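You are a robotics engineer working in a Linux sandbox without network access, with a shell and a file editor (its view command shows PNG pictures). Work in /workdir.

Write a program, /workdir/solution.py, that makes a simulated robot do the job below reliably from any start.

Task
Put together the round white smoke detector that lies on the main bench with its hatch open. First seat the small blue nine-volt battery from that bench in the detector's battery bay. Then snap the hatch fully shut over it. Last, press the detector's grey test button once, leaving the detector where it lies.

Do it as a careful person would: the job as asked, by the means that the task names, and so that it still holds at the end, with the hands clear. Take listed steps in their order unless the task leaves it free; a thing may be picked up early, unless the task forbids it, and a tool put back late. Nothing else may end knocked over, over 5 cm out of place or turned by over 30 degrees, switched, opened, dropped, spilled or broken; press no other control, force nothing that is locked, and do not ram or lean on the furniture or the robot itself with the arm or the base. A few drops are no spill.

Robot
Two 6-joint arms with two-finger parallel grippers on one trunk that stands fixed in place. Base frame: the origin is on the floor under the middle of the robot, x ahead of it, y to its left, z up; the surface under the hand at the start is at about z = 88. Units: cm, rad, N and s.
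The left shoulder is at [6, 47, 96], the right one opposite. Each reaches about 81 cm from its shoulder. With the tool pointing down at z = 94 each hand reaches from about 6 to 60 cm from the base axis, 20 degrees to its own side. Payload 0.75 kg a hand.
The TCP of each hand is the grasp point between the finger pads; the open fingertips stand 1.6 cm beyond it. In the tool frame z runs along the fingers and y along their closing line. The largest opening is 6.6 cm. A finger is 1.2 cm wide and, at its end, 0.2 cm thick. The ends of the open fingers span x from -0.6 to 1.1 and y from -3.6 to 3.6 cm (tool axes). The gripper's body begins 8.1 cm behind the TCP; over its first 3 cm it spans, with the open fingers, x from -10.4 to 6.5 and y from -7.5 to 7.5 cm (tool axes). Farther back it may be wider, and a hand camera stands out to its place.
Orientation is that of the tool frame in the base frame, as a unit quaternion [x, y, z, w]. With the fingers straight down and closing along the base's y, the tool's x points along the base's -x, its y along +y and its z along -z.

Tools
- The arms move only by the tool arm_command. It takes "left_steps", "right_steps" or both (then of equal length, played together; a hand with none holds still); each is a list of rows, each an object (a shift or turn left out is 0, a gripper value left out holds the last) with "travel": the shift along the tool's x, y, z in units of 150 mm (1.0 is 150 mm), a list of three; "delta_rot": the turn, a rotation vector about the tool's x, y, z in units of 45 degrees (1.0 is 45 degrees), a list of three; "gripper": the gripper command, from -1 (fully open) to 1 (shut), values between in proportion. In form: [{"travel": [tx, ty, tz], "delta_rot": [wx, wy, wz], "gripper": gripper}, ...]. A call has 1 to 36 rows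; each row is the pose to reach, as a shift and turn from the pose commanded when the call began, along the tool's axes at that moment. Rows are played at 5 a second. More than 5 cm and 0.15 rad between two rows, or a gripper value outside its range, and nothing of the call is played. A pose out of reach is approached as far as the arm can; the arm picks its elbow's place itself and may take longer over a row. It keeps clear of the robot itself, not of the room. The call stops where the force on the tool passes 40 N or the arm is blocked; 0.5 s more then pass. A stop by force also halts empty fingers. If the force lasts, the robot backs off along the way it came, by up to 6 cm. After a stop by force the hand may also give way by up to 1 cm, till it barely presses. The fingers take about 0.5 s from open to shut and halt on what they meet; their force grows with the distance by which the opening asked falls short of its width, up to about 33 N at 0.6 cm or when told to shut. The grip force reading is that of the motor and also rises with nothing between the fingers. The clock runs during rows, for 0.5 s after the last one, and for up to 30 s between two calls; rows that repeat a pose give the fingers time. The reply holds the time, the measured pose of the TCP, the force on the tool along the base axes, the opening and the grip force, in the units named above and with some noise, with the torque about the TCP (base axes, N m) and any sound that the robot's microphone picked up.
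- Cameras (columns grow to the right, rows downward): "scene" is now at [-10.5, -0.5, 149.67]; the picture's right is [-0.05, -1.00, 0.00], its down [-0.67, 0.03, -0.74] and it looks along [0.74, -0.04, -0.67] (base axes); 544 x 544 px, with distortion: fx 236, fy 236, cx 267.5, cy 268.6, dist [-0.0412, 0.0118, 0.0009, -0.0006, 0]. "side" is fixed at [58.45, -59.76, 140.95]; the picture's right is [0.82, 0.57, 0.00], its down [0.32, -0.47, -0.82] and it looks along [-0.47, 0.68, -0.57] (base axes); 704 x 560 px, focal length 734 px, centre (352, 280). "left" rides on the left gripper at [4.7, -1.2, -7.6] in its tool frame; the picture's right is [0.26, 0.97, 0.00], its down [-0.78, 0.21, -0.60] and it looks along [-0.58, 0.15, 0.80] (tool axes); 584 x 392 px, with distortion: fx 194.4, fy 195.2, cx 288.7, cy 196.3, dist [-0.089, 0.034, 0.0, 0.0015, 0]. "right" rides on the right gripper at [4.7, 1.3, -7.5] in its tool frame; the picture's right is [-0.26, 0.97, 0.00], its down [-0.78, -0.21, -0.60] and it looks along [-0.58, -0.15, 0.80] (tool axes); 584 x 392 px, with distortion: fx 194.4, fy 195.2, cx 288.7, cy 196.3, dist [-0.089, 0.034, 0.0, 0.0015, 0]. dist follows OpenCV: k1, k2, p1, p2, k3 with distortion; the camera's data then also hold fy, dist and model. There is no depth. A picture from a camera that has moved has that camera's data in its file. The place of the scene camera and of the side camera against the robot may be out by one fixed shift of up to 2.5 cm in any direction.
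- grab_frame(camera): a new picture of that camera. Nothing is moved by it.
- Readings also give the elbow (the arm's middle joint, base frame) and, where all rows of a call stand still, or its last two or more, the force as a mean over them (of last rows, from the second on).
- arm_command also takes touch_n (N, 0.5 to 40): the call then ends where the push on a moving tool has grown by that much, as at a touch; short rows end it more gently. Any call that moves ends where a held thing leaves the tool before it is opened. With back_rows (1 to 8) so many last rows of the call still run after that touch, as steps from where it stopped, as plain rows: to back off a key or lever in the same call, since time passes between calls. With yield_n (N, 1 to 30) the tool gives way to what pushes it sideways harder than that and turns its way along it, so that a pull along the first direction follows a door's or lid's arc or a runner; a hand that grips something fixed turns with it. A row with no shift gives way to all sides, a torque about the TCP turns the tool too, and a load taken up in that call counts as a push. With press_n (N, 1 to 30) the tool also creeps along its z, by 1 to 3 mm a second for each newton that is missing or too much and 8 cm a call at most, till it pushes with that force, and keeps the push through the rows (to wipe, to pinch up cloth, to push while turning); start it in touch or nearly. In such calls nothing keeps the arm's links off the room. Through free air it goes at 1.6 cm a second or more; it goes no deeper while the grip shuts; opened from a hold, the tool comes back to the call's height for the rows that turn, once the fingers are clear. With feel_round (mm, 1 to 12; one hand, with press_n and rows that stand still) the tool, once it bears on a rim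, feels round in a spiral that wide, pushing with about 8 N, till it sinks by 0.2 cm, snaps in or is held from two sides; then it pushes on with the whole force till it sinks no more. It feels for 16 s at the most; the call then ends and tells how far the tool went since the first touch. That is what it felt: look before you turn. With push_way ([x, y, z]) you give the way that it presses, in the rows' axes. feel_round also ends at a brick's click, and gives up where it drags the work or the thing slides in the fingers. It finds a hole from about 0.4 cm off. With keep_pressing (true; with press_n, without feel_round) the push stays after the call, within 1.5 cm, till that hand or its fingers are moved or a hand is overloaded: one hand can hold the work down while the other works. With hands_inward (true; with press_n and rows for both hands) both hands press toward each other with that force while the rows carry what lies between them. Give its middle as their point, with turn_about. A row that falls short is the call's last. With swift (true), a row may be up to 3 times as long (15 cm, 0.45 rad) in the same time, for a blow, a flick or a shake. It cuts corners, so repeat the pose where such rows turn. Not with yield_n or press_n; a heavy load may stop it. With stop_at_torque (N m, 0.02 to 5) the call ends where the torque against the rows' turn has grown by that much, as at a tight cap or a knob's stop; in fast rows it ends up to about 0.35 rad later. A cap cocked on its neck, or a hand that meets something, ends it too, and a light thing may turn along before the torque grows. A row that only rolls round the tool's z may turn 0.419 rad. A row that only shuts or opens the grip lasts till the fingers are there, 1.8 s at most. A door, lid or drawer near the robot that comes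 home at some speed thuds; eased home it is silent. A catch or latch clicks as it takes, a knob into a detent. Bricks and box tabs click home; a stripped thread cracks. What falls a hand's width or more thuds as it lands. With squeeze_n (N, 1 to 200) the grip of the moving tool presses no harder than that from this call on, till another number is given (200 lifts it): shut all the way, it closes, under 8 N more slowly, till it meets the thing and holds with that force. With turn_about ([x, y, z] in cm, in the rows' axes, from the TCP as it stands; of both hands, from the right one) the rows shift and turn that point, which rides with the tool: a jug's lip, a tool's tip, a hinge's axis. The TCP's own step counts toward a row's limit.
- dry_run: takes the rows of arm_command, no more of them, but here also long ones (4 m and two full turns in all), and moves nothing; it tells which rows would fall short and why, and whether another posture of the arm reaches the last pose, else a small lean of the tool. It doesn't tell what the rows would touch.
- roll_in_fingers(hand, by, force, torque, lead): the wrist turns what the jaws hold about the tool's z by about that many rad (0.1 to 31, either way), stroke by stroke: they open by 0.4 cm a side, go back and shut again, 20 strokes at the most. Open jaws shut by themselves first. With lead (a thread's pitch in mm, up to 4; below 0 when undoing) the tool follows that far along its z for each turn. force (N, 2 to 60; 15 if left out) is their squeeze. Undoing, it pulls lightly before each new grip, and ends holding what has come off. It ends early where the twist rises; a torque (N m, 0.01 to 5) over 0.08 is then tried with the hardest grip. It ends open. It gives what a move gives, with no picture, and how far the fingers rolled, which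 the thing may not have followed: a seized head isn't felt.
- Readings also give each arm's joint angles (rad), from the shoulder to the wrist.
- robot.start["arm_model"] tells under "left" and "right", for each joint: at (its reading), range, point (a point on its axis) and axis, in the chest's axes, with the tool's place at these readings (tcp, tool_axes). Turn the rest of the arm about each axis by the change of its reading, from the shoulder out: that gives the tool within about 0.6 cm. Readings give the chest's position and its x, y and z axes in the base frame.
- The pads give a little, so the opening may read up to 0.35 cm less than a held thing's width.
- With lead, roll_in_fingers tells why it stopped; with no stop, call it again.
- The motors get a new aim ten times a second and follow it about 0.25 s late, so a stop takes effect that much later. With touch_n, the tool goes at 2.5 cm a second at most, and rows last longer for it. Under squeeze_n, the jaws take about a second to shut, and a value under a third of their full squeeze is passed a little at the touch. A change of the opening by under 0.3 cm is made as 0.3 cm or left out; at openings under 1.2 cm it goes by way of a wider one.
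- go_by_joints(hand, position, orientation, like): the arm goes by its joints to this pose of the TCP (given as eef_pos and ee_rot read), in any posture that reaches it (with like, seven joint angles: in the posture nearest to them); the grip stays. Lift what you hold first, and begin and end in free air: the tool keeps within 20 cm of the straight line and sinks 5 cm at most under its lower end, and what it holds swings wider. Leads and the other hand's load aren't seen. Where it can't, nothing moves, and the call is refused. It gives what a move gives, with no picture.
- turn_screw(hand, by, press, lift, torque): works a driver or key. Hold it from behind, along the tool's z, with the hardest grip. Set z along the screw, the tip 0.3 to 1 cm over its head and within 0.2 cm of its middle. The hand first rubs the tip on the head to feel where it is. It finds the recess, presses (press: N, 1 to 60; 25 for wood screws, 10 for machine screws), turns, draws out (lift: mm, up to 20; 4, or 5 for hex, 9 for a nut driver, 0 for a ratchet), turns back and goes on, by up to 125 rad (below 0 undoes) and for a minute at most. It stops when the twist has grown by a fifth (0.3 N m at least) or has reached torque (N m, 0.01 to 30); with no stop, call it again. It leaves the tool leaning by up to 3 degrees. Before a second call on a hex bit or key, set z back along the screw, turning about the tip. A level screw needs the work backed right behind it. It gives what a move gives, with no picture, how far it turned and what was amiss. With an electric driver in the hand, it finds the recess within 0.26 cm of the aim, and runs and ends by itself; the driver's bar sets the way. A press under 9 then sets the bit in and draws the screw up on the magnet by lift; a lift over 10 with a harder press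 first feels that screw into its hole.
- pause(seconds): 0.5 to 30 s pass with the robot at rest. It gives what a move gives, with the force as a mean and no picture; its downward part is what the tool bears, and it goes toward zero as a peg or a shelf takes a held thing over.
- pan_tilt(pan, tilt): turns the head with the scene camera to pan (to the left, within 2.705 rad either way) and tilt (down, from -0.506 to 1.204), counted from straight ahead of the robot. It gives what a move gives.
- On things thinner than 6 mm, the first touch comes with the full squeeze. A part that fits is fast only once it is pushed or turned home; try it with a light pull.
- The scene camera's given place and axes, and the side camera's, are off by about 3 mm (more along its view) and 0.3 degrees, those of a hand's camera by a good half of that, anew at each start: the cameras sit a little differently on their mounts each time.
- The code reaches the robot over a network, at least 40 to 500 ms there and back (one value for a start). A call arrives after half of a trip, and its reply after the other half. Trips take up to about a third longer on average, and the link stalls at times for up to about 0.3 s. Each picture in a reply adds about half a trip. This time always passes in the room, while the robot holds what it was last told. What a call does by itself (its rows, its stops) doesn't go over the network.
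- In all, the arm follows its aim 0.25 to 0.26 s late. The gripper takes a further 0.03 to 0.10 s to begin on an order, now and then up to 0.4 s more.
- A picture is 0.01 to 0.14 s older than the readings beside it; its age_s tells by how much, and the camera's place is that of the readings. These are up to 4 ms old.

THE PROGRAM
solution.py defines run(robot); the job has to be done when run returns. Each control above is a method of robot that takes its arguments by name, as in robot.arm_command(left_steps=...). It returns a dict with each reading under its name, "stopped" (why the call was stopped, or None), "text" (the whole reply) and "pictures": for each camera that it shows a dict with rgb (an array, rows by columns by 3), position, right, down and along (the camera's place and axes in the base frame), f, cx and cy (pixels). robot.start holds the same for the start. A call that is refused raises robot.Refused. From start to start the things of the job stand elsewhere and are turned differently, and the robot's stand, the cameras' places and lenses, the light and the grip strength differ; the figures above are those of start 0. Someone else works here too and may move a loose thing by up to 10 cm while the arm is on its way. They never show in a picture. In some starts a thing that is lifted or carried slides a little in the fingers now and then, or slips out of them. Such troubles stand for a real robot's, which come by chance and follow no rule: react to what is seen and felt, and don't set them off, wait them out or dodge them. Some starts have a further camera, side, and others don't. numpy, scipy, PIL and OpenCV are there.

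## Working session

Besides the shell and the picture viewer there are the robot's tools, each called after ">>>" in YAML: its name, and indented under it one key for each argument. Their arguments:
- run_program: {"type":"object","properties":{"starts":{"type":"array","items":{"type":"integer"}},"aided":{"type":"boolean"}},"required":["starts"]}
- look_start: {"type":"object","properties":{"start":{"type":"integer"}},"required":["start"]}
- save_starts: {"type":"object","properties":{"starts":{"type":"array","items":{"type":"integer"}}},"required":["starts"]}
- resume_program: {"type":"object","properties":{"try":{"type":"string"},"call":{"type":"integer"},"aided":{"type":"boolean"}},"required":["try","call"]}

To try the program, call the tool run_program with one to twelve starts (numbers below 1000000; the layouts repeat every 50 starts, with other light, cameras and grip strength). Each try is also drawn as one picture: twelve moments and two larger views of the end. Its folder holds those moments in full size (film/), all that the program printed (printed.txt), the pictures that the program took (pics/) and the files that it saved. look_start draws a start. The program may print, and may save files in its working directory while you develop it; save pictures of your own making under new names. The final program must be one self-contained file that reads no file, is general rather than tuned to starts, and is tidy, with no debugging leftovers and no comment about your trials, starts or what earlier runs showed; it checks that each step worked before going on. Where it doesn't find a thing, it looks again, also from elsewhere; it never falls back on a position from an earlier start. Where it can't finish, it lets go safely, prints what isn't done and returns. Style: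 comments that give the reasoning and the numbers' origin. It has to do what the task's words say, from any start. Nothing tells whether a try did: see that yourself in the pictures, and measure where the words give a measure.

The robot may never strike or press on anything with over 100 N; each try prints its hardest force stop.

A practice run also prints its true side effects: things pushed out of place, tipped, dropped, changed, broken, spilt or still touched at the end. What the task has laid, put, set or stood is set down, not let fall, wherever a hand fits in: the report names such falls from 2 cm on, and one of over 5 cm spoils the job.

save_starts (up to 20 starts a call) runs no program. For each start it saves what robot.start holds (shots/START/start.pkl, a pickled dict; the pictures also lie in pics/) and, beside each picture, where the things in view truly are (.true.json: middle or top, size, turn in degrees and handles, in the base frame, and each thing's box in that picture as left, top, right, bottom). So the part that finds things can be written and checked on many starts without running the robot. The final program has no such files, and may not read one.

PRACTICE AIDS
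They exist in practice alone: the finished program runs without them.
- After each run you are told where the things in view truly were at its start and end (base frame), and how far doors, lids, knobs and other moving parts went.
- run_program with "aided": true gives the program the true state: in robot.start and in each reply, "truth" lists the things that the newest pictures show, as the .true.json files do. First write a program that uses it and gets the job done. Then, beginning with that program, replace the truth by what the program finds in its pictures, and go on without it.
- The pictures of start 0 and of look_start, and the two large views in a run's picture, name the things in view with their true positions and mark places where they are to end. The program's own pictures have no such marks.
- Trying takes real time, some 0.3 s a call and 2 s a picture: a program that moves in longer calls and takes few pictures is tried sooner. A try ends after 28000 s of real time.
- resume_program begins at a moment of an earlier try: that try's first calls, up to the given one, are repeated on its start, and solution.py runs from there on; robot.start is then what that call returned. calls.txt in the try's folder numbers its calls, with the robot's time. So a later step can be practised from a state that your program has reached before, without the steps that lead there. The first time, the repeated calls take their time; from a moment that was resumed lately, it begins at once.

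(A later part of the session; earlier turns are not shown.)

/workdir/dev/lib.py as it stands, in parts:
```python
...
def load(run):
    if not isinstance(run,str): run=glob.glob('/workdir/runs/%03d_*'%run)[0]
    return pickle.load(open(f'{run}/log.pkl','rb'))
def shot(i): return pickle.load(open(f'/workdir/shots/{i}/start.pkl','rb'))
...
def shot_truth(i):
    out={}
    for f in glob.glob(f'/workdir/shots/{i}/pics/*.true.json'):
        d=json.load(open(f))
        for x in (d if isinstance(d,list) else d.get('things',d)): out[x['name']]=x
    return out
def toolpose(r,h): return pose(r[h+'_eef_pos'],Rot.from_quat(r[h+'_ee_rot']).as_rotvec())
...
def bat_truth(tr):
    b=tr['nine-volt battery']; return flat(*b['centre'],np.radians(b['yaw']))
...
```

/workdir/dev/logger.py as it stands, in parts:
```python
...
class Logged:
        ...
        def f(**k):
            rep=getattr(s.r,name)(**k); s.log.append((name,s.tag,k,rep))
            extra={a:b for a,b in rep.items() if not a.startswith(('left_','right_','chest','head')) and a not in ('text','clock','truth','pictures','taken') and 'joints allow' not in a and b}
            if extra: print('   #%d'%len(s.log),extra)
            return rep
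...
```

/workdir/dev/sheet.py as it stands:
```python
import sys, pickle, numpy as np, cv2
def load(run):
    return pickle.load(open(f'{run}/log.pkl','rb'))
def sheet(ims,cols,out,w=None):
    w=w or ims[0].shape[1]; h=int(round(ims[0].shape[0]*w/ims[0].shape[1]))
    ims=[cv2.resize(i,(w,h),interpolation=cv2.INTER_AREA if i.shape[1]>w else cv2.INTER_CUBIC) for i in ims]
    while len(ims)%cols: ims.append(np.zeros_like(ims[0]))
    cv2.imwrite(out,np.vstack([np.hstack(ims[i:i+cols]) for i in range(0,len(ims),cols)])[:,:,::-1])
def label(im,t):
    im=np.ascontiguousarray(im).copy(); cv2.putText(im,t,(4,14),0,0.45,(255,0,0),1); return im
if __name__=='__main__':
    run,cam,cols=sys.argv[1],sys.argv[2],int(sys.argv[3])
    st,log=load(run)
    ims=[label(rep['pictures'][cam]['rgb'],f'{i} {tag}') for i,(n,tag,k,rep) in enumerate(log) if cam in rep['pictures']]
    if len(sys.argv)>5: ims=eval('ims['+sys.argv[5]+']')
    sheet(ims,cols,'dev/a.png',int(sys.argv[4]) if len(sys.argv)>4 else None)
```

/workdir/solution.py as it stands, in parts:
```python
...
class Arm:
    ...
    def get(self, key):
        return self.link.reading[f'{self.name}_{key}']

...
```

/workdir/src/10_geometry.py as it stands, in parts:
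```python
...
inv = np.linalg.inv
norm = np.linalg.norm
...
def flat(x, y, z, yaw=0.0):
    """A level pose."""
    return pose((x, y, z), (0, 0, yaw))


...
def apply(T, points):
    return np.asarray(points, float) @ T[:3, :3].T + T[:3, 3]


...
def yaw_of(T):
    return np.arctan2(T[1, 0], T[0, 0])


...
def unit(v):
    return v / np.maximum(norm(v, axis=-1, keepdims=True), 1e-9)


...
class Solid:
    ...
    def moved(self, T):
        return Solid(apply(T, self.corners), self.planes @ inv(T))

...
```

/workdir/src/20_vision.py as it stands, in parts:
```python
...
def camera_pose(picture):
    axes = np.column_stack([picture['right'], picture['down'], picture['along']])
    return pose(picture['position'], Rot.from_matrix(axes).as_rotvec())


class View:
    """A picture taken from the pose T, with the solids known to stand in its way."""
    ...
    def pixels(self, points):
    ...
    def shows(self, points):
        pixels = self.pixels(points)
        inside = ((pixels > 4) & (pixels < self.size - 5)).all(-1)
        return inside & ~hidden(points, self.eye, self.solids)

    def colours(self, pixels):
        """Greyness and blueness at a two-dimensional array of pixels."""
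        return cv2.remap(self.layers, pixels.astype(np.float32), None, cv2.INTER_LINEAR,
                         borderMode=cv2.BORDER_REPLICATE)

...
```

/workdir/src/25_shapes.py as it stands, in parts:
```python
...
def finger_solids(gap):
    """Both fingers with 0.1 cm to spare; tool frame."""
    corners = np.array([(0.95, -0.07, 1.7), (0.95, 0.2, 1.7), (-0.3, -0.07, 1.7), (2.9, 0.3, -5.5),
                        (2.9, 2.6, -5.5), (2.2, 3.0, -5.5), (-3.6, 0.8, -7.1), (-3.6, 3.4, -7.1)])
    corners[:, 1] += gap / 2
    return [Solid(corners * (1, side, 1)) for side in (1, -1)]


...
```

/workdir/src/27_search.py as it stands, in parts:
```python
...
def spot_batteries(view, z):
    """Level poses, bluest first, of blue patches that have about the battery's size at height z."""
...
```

View /workdir/dev/a.png

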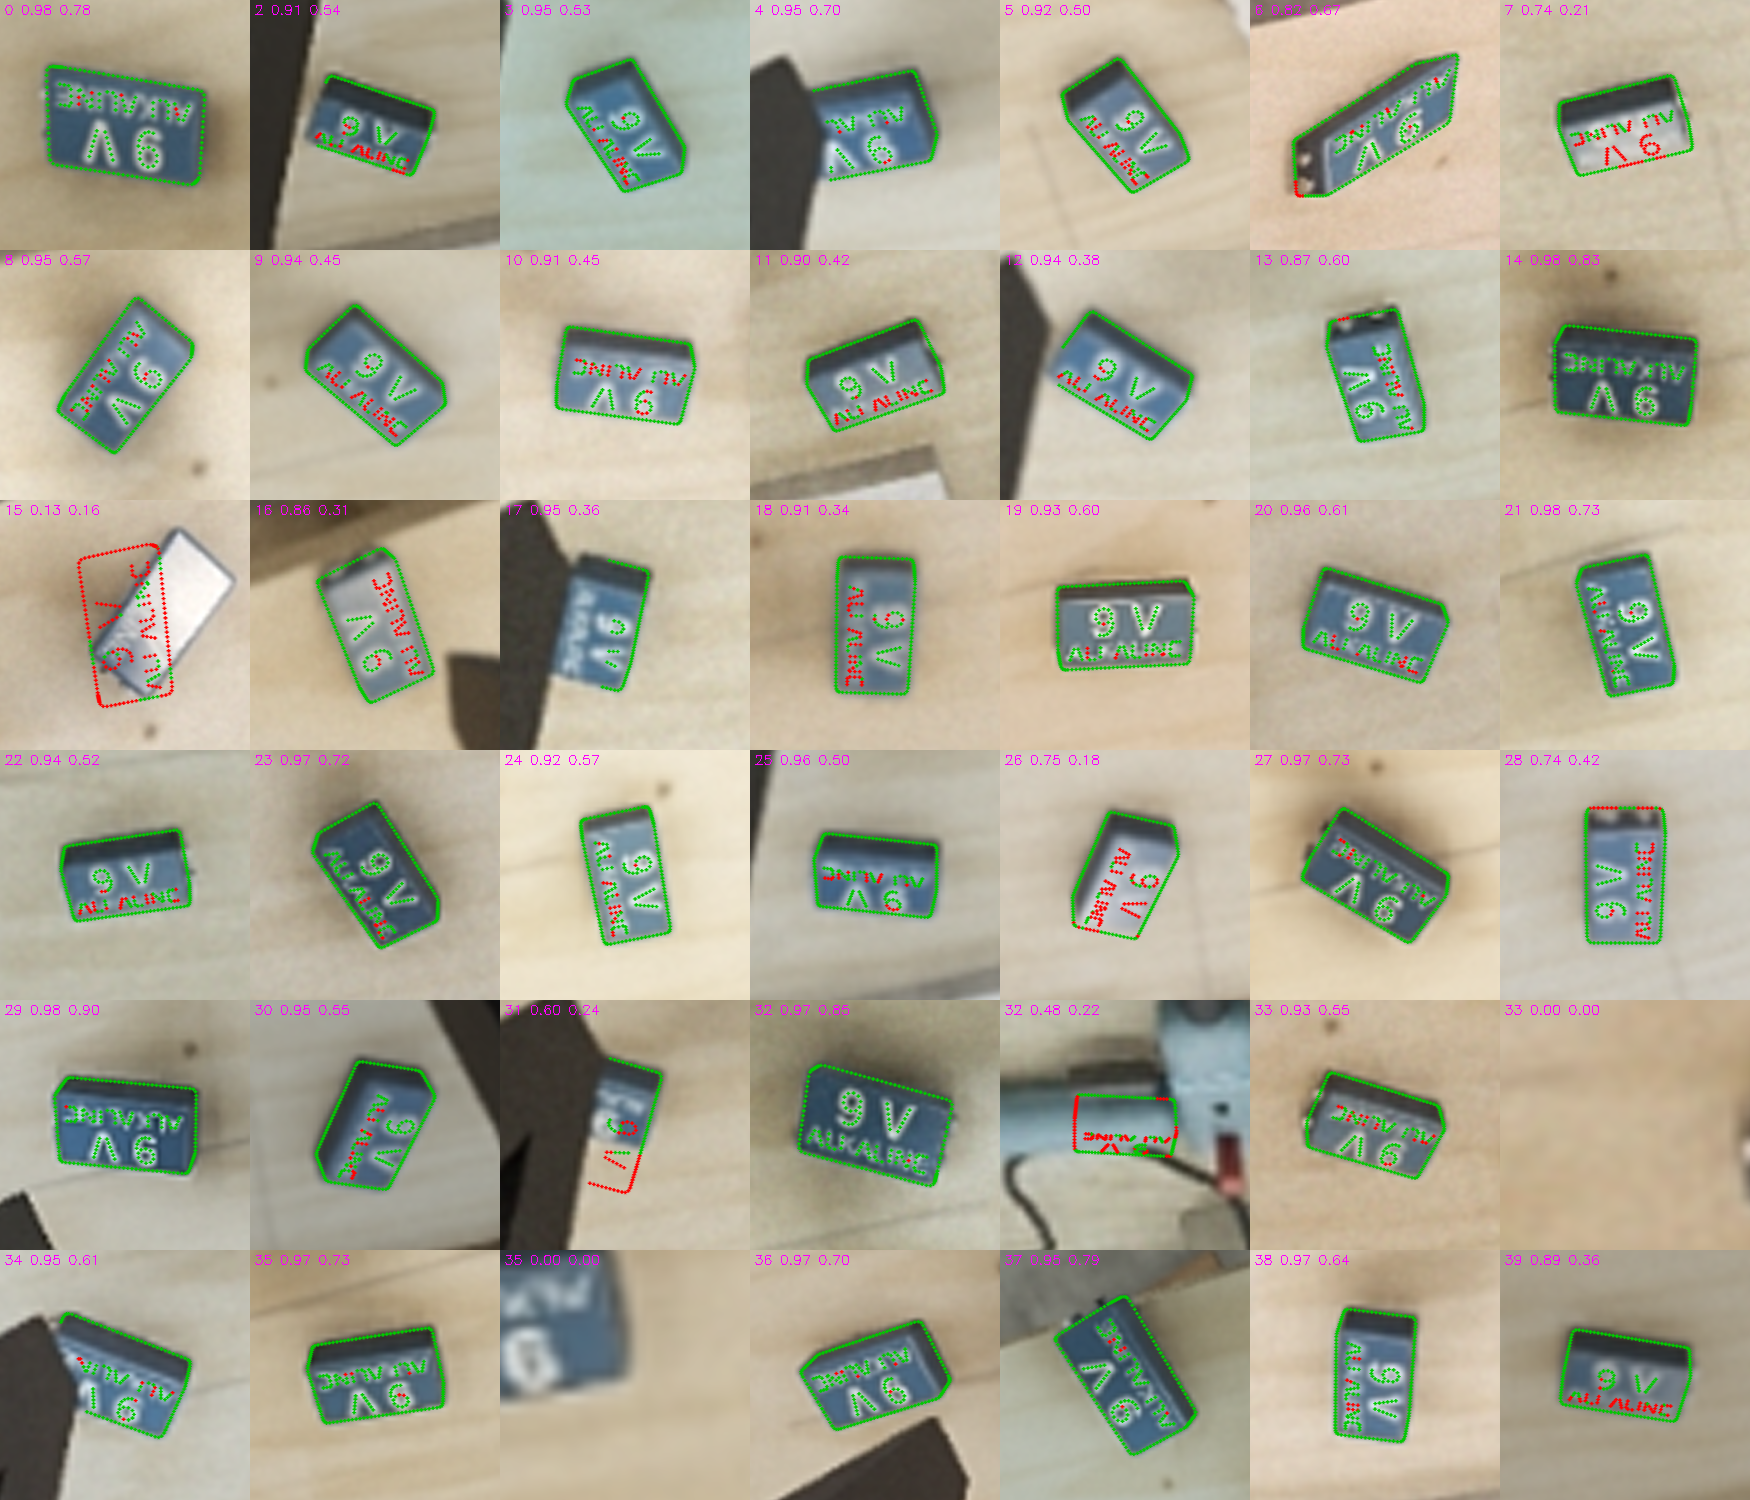

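```bash
cd /workdir; cat > dev/w3.py <<'EOF'
exec(open('/workdir/dev/lib.py').read())
FACE = np.dstack([*np.meshgrid(np.arange(-2.15, 2.0, 0.05), np.arange(-1.1, 1.15, 0.05))])
FACE = np.insert(FACE, 2, 0.86, axis=2)
INK = (norm(FACE[:, :, None] - LABEL[:, :3], axis=-1) < 0.04 + LABEL[:, 10] / 2).any(-1).astype(np.float32)
def blur(a,s): return cv2.GaussianBlur(a,(0,0),s)
def label_ncc(view,T,s1=.10,s2=.45):
    eye=apply(inv(T),view.eye)
    points=apply(T,FACE); seen=view.shows(points.reshape(-1,3)).reshape(INK.shape)
    if eye[2]<1 or seen.mean()<.4: return 0.
    grey=view.colours(view.pixels(points))[...,0]
    w=seen.astype(np.float32)
    def detail(a):
        d=blur(a*w,s1/.05)/(blur(w,s1/.05)+1e-3)-blur(a*w,s2/.05)/(blur(w,s2/.05)+1e-3)
        return unit(d[seen]-d[seen].mean())
    return float(detail(grey)@detail(INK))
if __name__=='__main__':
  rows=[]
  for i in range(40):
    s=shot(i); tr=shot_truth(i); B=bat_truth(tr)
    h='right'
    p=s['pictures'][h]; Tt=toolpose(s,h); v=View(p,camera_pose(p),[f.moved(Tt) for f in finger_solids(6.6)])
    P=spot_batteries(v,89)
    if not P: continue
    patch=P[0]; out=[]
    if np.cos(yaw_of(patch)-yaw_of(B))<0: patch=patch@flat(0,0,0,np.pi)
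    for guess in (patch, patch @ flat(0, 0, 0, np.pi)):
        spread=(1.5, 1.5, 1.5, 5, 5, 10)
        T0 = v.fit(battery_outline, guess, spread, (8,4,2))
        T = v.fit(battery_edges, T0, spread, (2, 2, 1.5), guess)
        out+=[label_ncc(v,T0),label_ncc(v,T),label_ncc(v,T,.15,.45),label_ncc(v,T,.07,.25)]
    print(i,np.array(out[:4]),np.array(out[4:]))
EOF
python3 dev/w3.py
```

```text
0 [0.81 0.87 0.91 0.77] [0.08 0.09 0.09 0.1 ]
2 [0.61 0.67 0.76 0.47] [-0.08 -0.01 -0.01 -0.02]
3 [0.69 0.73 0.81 0.55] [0.05 0.06 0.07 0.01]
4 [0.77 0.77 0.84 0.62] [0.07 0.08 0.09 0.04]
5 [0.73 0.75 0.83 0.57] [0.07 0.08 0.1  0.04]
6 [0.67 0.82 0.88 0.69] [ 0.01  0.02  0.03 -0.02]
7 [0.58 0.57 0.63 0.42] [0.12 0.17 0.15 0.21]
8 [0.8  0.81 0.86 0.67] [0.03 0.04 0.04 0.04]
9 [0.74 0.75 0.82 0.57] [ 0.02  0.03  0.04 -0.  ]
10 [0.7  0.72 0.78 0.58] [0.04 0.04 0.06 0.02]
11 [0.7  0.74 0.81 0.56] [-0.02 -0.01 -0.02  0.  ]
12 [0.66 0.65 0.74 0.45] [-0.02 -0.01 -0.01 -0.03]
13 [0.52 0.74 0.8  0.58] [ 0.01 -0.   -0.03  0.05]
14 [0.83 0.84 0.89 0.73] [0.07 0.08 0.09 0.07]
15 [-0.02  0.06  0.08  0.01] [0.1  0.09 0.1  0.08]
16 [0.76 0.78 0.85 0.63] [0.01 0.03 0.02 0.04]
17 [0. 0. 0. 0.] [0. 0. 0. 0.]
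18 [0.66 0.69 0.76 0.52] [0.08 0.08 0.09 0.04]
19 [0.84 0.84 0.89 0.72] [0.03 0.03 0.04 0.01]
20 [0.81 0.82 0.88 0.67] [-0.01  0.    0.01 -0.03]
21 [0.78 0.8  0.86 0.65] [-0.01 -0.    0.01 -0.03]
22 [0.74 0.74 0.81 0.57] [0.02 0.08 0.07 0.08]
23 [0.83 0.84 0.89 0.71] [0.03 0.05 0.06 0.03]
24 [0.73 0.8  0.86 0.64] [0.1  0.11 0.12 0.08]
25 [0.43 0.5  0.57 0.37] [0.05 0.05 0.07 0.01]
26 [0.48 0.45 0.48 0.37] [0.1  0.11 0.11 0.09]
27 [0.8  0.83 0.88 0.71] [ 0.01  0.02  0.03 -0.  ]
28 [0.41 0.8  0.86 0.64] [0.04 0.04 0.02 0.09]
29 [0.87 0.87 0.91 0.76] [-0.01  0.    0.01 -0.  ]
30 [0.71 0.72 0.78 0.56] [0.03 0.04 0.05 0.02]
31 [-0.15 -0.15 -0.17 -0.12] [-0.06 -0.05 -0.09  0.03]
32 [0.85 0.88 0.91 0.8 ] [0.03 0.05 0.05 0.04]
33 [0.73 0.77 0.83 0.62] [ 0.02  0.02  0.03 -0.02]
34 [0.81 0.81 0.87 0.65] [-0.03 -0.03 -0.   -0.09]
35 [0.81 0.82 0.87 0.68] [0.04 0.04 0.05 0.02]
36 [0.82 0.83 0.88 0.7 ] [0.08 0.09 0.1  0.07]
37 [0.85 0.87 0.9  0.77] [0.04 0.04 0.05 0.02]
38 [0.73 0.78 0.84 0.63] [0.05 0.07 0.08 0.06]
39 [0.61 0.62 0.71 0.43] [-0.03 -0.02 -0.01 -0.05]
```

```bash
cd /workdir; cat runs/011_start14/printed.txt | cut -c1-220; cat runs/012_start14/printed.txt | cut -c1-220; cat runs/010_start14/printed.txt | cut -c1-220; python3 - <<'EOF'
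exec(open('/workdir/dev/lib.py').read())
st,log=load(11)
for n,tag,k,rep in log:
    if rep.get('heard'): print({a:b for a,b in rep.items() if a not in('truth','pictures')}); break
EOF
python3 dev/sheet.py runs/011_start14 left 3 584; cp dev/a.png dev/b.png;  python3 dev/sheet.py runs/012_start14 left 3 584
```

```text
#3 front bat [37.8, 10.2, 90.0] -90.0 0 det [39.9, 10.1, 89.8] -90.0 hatch 105.0 spr 0.08 tip [ 36.02  10.09 102.01] F [-3.1, 2.6, -10.4] gap 0.0
#5 above bat [37.8, 10.2, 90.0] -90.0 0 det [39.9, 10.1, 89.8] -90.0 hatch 105.0 spr 0.08 tip [ 44.35   9.84 100.82] F [-25.0, 23.1, -13.6] gap 0.0
#6  bat [37.8, 10.2, 90.0] -90.0 0 det [39.9, 10.1, 89.8] -90.0 hatch 105.0 spr 0.08 tip [ 44.35   9.84 100.82] F [-25.0, 23.1, -13.6] gap 0.0
#8 behind bat [37.8, 10.2, 90.0] -90.0 0 det [39.9, 10.1, 89.8] -90.0 hatch 105.0 spr 0.08 tip [44.29  9.71 97.33] F [23.9, -23.0, 7.7] gap 0.0
#9  bat [37.8, 10.2, 90.0] -90.0 0 det [39.9, 10.1, 89.8] -90.0 hatch 105.0 spr 0.08 tip [44.29  9.71 97.33] F [23.9, -23.0, 7.7] gap 0.0
#11 a120 bat [37.8, 10.2, 90.0] -90.0 0 det [39.9, 10.1, 89.8] -90.0 hatch 102.7 spr 0.08 tip [43.1   9.84 97.08] F [23.1, -21.7, 6.3] gap 0.0
#13 a110 bat [37.8, 10.2, 90.0] -90.0 0 det [39.9, 10.1, 89.8] -90.0 hatch 93.7 spr 0.08 tip [42.04  9.79 97.3 ] F [21.6, -20.9, 6.9] gap 0.0
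#15 a100 bat [37.8, 10.2, 90.0] -90.0 0 det [39.9, 10.1, 89.8] -90.0 hatch 85.5 spr 0.08 tip [41.09  9.83 97.26] F [20.0, -21.0, 5.8] gap 0.0
#17 a90 bat [37.8, 10.2, 90.0] -90.0 0 det [39.9, 10.1, 89.8] -90.0 hatch 76.2 spr 0.08 tip [40.    9.83 97.23] F [19.3, -19.7, 5.3] gap 0.0
#19 a80 bat [37.8, 10.2, 90.0] -90.0 0 det [39.9, 10.1, 89.8] -90.0 hatch 67.8 spr 0.08 tip [39.08  9.81 97.12] F [18.6, -19.6, 5.3] gap 0.0
#21 a70 bat [37.8, 10.2, 90.0] -90.0 0 det [39.9, 10.1, 89.8] -90.0 hatch 58.2 spr 0.08 tip [38.18  9.93 96.79] F [18.0, -18.5, 4.7] gap 0.0
#23 a60 bat [37.8, 10.2, 90.0] -90.0 0 det [39.9, 10.1, 89.8] -90.0 hatch 50.5 spr 0.08 tip [37.52  9.88 96.4 ] F [15.7, -17.6, 4.7] gap 0.0
#25 a50 bat [37.8, 10.2, 90.0] -90.0 0 det [39.9, 10.1, 89.8] -90.0 hatch 38.8 spr 0.08 tip [36.6   9.71 95.68] F [14.4, -17.0, 3.4] gap 0.0
#27 a40 bat [37.8, 10.2, 90.0] -90.0 0 det [39.9, 10.1, 89.8] -90.0 hatch 31.5 spr 0.08 tip [36.19  9.81 95.06] F [14.6, -16.8, 2.9] gap 0.0
#29 a30 bat [37.8, 10.2, 90.0] -90.0 0 det [39.9, 10.1, 89.8] -90.0 hatch 22.9 spr 0.08 tip [35.81  9.79 94.24] F [15.2, -18.4, 3.2] gap 0.0
#31 a20 bat [37.8, 10.2, 90.0] -90.0 0 det [39.9, 10.1, 89.8] -90.0 hatch 14.3 spr 0.08 tip [35.44  9.85 93.51] F [14.2, -17.5, 1.9] gap 0.0
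#32 press bat [37.8, 10.2, 90.0] -90.0 0 det [39.9, 10.1, 89.8] -90.0 hatch 10.0 spr 0.08 tip [35.39  9.79 93.05] F [1.6, -3.1, 6.3] gap 0.0
#33 press bat [37.8, 10.2, 90.0] -90.0 0 det [39.9, 10.1, 89.8] -90.0 hatch 3.4 spr 0.08 tip [35.35  9.97 92.41] F [-7.4, 7.7, -0.4] gap 0.0
#34 press bat [37.9, 10.1, 90.0] -90.0 0 det [39.9, 10.1, 89.8] -90.0 hatch 3.6 spr 0.08 tip [35.46  9.88 92.46] F [11.5, -14.7, -0.2] gap 0.0
#35 press bat [37.9, 10.1, 90.0] -90.0 0 det [39.9, 10.1, 89.8] -90.0 hatch 2.8 spr 0.08 tip [35.39  9.81 92.35] F [-0.7, 2.5, 4.5] gap 0.0
#36 press bat [37.9, 10.1, 90.0] -90.0 0 det [39.9, 10.1, 89.8] -90.0 hatch 2.6 spr 0.08 tip [35.4   9.79 92.33] F [3.7, -4.6, 10.2] gap 0.0
#37 press bat [37.9, 10.1, 90.0] -90.0 0 det [39.9, 10.0, 89.8] -90.0 hatch 2.2 spr 0.08 tip [35.43  9.75 92.29] F [3.0, -6.1, 11.5] gap 0.0
   #38 {'heard': 'click'}
#38 press bat [38.0, 9.9, 90.0] -90.0 0 det [40.1, 9.9, 89.8] -90.0 hatch -0.0 spr 0.08 tip [35.62  9.59 92.05] F [7.6, -9.4, 13.9] gap 0.0
#39 press bat [38.0, 9.9, 90.0] -90.0 0 det [40.1, 9.9, 89.8] -90.0 hatch -0.0 spr 0.08 tip [35.62  9.59 92.07] F [3.2, -2.0, 7.3] gap 0.0
#40 press bat [38.0, 9.9, 90.0] -90.0 0 det [40.1, 9.9, 89.8] -90.0 hatch -0.0 spr 0.08 tip [35.6   9.6  92.07] F [3.7, -3.5, 8.0] gap 0.0
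#42 press bat [38.0, 9.9, 90.0] -90.0 0 det [40.0, 9.9, 89.8] -90.0 hatch -0.0 spr 0.08 tip [35.6   9.6  92.06] F [-0.2, 1.5, 13.9] gap 0.0
#45 after bat [37.9, 10.0, 90.0] -90.0 0 det [40.0, 9.9, 89.8] -90.0 hatch -0.0 spr 0.08 tip [35.31  9.72 96.52] F [4.0, -4.8, -3.5] gap 4.98
#3 high bat [40.0, 9.9, 89.8] -90.0 0 det [40.0, 9.9, 89.8] -90.0 hatch -0.0 btn -0.0 tip [39.99 10.48 99.74] F [12.3, -17.8, 3.7] gap 6.59
#5 above bat [40.0, 9.9, 89.8] -90.0 0 det [40.0, 9.9, 89.8] -90.0 hatch -0.0 btn -0.0 tip [42.83 10.58 94.81] F [-15.6, 17.1, -5.3] gap 0.0
#7 above bat [40.0, 9.9, 89.8] -90.0 0 det [40.0, 9.9, 89.8] -90.0 hatch -0.0 btn -0.0 tip [43.03 10.51 93.73] F [3.3, -4.0, 7.2] gap 0.0
#8 press bat [40.0, 9.9, 89.8] -90.0 0 det [40.0, 9.9, 89.8] -90.0 hatch -0.0 btn -0.0 tip [42.98 10.71 93.06] F [16.5, -17.2, 2.5] gap 0.0
#9 press bat [40.0, 9.9, 89.8] -90.0 0 det [40.0, 9.9, 89.8] -90.0 hatch -0.0 btn -0.0 tip [42.62 10.62 93.04] F [-14.3, 17.4, -4.2] gap 0.0
#10 press bat [40.0, 9.9, 89.8] -90.0 0 det [40.0, 9.9, 89.8] -90.0 hatch -0.0 btn 0.0 tip [42.85 10.49 92.89] F [0.5, -2.8, 5.7] gap 0.0
#11 press bat [40.0, 9.9, 89.8] -90.0 0 det [40.0, 9.9, 89.8] -90.0 hatch -0.0 btn 0.16 tip [42.89 10.53 92.76] F [4.0, -4.9, 7.3] gap 0.0
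   #12 {'heard': 'click'}
#12 press bat [40.0, 10.0, 89.8] -90.0 0 det [40.0, 10.0, 89.8] -90.0 hatch -0.0 btn 0.24 tip [42.91 10.54 92.65] F [-1.3, -0.9, 5.7] gap 0.0
#13 press bat [40.0, 10.0, 89.8] -90.0 0 det [40.0, 10.0, 89.8] -90.0 hatch -0.0 btn 0.4 tip [42.93 10.54 92.44] F [5.5, -8.8, 12.5] gap 0.0
#14 press bat [40.0, 10.0, 89.8] -90.0 0 det [40.0, 10.0, 89.8] -90.0 hatch -0.0 btn 0.4 tip [42.92 10.55 92.46] F [0.9, -3.5, 6.1] gap 0.0
#15  bat [40.0, 10.0, 89.8] -90.0 0 det [40.0, 10.0, 89.8] -90.0 hatch -0.0 btn 0.4 tip [42.92 10.55 92.46] F [0.9, -3.5, 6.1] gap 0.0
#17 after bat [40.0, 10.0, 89.8] -90.0 0 det [40.0, 10.0, 89.8] -90.0 hatch -0.0 btn -0.0 tip [43.12 10.73 95.5 ] F [-2.5, 1.6, -9.2] gap 0.0
['stopped', 'text', 'clock', 'left_eef_pos', 'left_ee_rot', 'left_ft_force', 'left_mean force', 'left_ft_torque', 'left_finger_gap', 'left_gripper_force', 'left_joint angles', 'left_elbow', 'right_eef_pos', 'right_ee_rot
#3 over bat [38.0, 9.4, 91.1] -90.0 28 det [40.0, 10.0, 89.8] -90.0 hatch 105.0 spr -0.0 tip [37.81  7.97 93.8 ] F [-11.5, 17.1, -4.9] gap 0.0
#5 push bat [38.0, 9.5, 91.0] -90.0 27 det [40.0, 10.0, 89.8] -90.0 hatch 105.0 spr 0.07 tip [38.05  7.88 93.1 ] F [-4.0, 4.0, 2.2] gap 0.0
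#7 push bat [37.9, 10.0, 90.0] -90.0 0 det [40.0, 10.0, 89.8] -90.0 hatch 105.0 spr 0.08 tip [37.87  8.   92.73] F [10.4, -16.4, 0.8] gap 0.0
#9 push bat [37.9, 10.0, 90.0] -90.0 0 det [40.0, 10.0, 89.8] -90.0 hatch 105.0 spr 0.08 tip [37.82  8.03 92.57] F [11.2, -18.7, 0.9] gap 0.0
#11 push bat [37.9, 10.0, 90.0] -90.0 0 det [40.0, 10.0, 89.8] -90.0 hatch 105.0 spr 0.08 tip [37.76  8.13 92.42] F [11.2, -18.2, 0.1] gap 0.0
#13 push bat [37.9, 10.0, 90.0] -90.0 0 det [40.0, 10.0, 89.8] -90.0 hatch 105.0 spr 0.08 tip [37.96  8.27 92.23] F [1.1, -2.9, 5.6] gap 0.0
#15 push bat [37.9, 10.0, 90.0] -90.0 0 det [40.0, 10.0, 89.8] -90.0 hatch 105.0 spr 0.08 tip [37.9   8.34 91.99] F [0.7, -1.5, 5.3] gap 0.0
#17 push bat [37.9, 10.0, 90.0] -90.0 0 det [40.0, 10.0, 89.8] -90.0 hatch 105.0 spr 0.08 tip [37.83  8.27 91.54] F [4.0, -5.1, 5.4] gap 0.0
#19 push bat [37.9, 10.0, 90.0] -90.0 0 det [40.0, 10.0, 89.8] -90.0 hatch 105.0 spr 0.08 tip [37.84  8.32 91.49] F [-5.6, 7.3, -0.3] gap 0.0
#21 push bat [37.9, 10.0, 90.0] -90.0 0 det [40.0, 10.0, 89.8] -90.0 hatch 105.0 spr 0.08 tip [37.97  8.45 91.31] F [-1.8, 1.2, 5.0] gap 0.0
#23 push bat [38.0, 10.0, 90.0] -90.0 0 det [40.0, 10.0, 89.8] -90.0 hatch 105.0 spr 0.09 tip [38.    8.45 91.32] F [10.7, -16.8, 1.8] gap 0.0
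#25 push bat [37.9, 10.1, 90.0] -90.0 0 det [40.0, 10.1, 89.8] -90.0 hatch 105.0 spr 0.08 tip [37.93  8.49 91.31] F [-2.7, 5.8, 4.9] gap 0.0
#28 after bat [37.8, 10.2, 90.0] -90.0 0 det [39.9, 10.1, 89.8] -90.0 hatch 105.0 spr 0.08 tip [36.76  8.32 95.34] F [2.3, -1.6, -7.1] gap 4.97
{'stopped': None, 'text': "clock: 175.3\nleft_eef_pos: [35.11, 9.62, 93.65]\nleft_ee_rot: [1.0, 0.001, 0.004, 0.009]\nleft_ft_force: [7.6, -9.4, 13.9]\nleft_mean force: [8.39, -9.48, 13.28]\nleft_ft_torque: [0.28, 0.36, 0.01]\nleft_finger_gap: 0.0\nleft_gripper_force: 25.2\nleft_joint angles: [0.908, 0.428, 0.0, 1.386, 0.003, 1.307, -2.234]\nleft_elbow: [16.99, 32.9, 120.8]\nright_eef_pos: [25.68, -32.56, 107.57]\nright_ee_rot: [0.005, 1.0, 0.017, 0.007]\nright_ft_force: [0.0, 0.3, 0.4]\nright_mean force: [0.23, 0.53, -0.01]\nright_ft_torque: [-0.01, 0.0, 0.01]\nright_finger_gap: 4.49\nright_gripper_force: 0.0\nright_joint angles: [0.616, -0.4, 0.0, 1.918, 0.021, 1.592, 0.627]\nright_elbow: [0.9, -50.6, 125.99]\nleft joints allow a turn about the tool's z of: [0.698, -5.236]\nchest position: [-0.01, 0.01, 96.01]\nchest axes: [[1.0, 0.0, 0.0002], [0.0, 1.0, 0.0], [-0.0002, 0.0, 1.0]]\nhead pan, tilt: [0.045, 0.965]\nheard: click", 'clock': 175.3, 'left_eef_pos': [35.11, 9.62, 93.65], 'left_ee_rot': [1.0, 0.001, 0.004, 0.009], 'left_ft_force': [7.6, -9.4, 13.9], 'left_mean force': [8.39, -9.48, 13.28], 'left_ft_torque': [0.28, 0.36, 0.01], 'left_finger_gap': 0.0, 'left_gripper_force': 25.2, 'left_joint angles': [0.908, 0.428, 0.0, 1.386, 0.003, 1.307, -2.234], 'left_elbow': [16.99, 32.9, 120.8], 'right_eef_pos': [25.68, -32.56, 107.57], 'right_ee_rot': [0.005, 1.0, 0.017, 0.007], 'right_ft_force': [0.0, 0.3, 0.4], 'right_mean force': [0.23, 0.53, -0.01], 'right_ft_torque': [-0.01, 0.0, 0.01],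 'right_finger_gap': 4.49, 'right_gripper_force': 0.0, 'right_joint angles': [0.616, -0.4, 0.0, 1.918, 0.021, 1.592, 0.627], 'right_elbow': [0.9, -50.6, 125.99], "left joints allow a turn about the tool's z of": [0.698, -5.236], 'chest position': [-0.01, 0.01, 96.01], 'chest axes': [[1.0, 0.0, 0.0002], [0.0, 1.0, 0.0], [-0.0002, 0.0, 1.0]], 'head pan, tilt': [0.045, 0.965], 'heard': 'click'}
```

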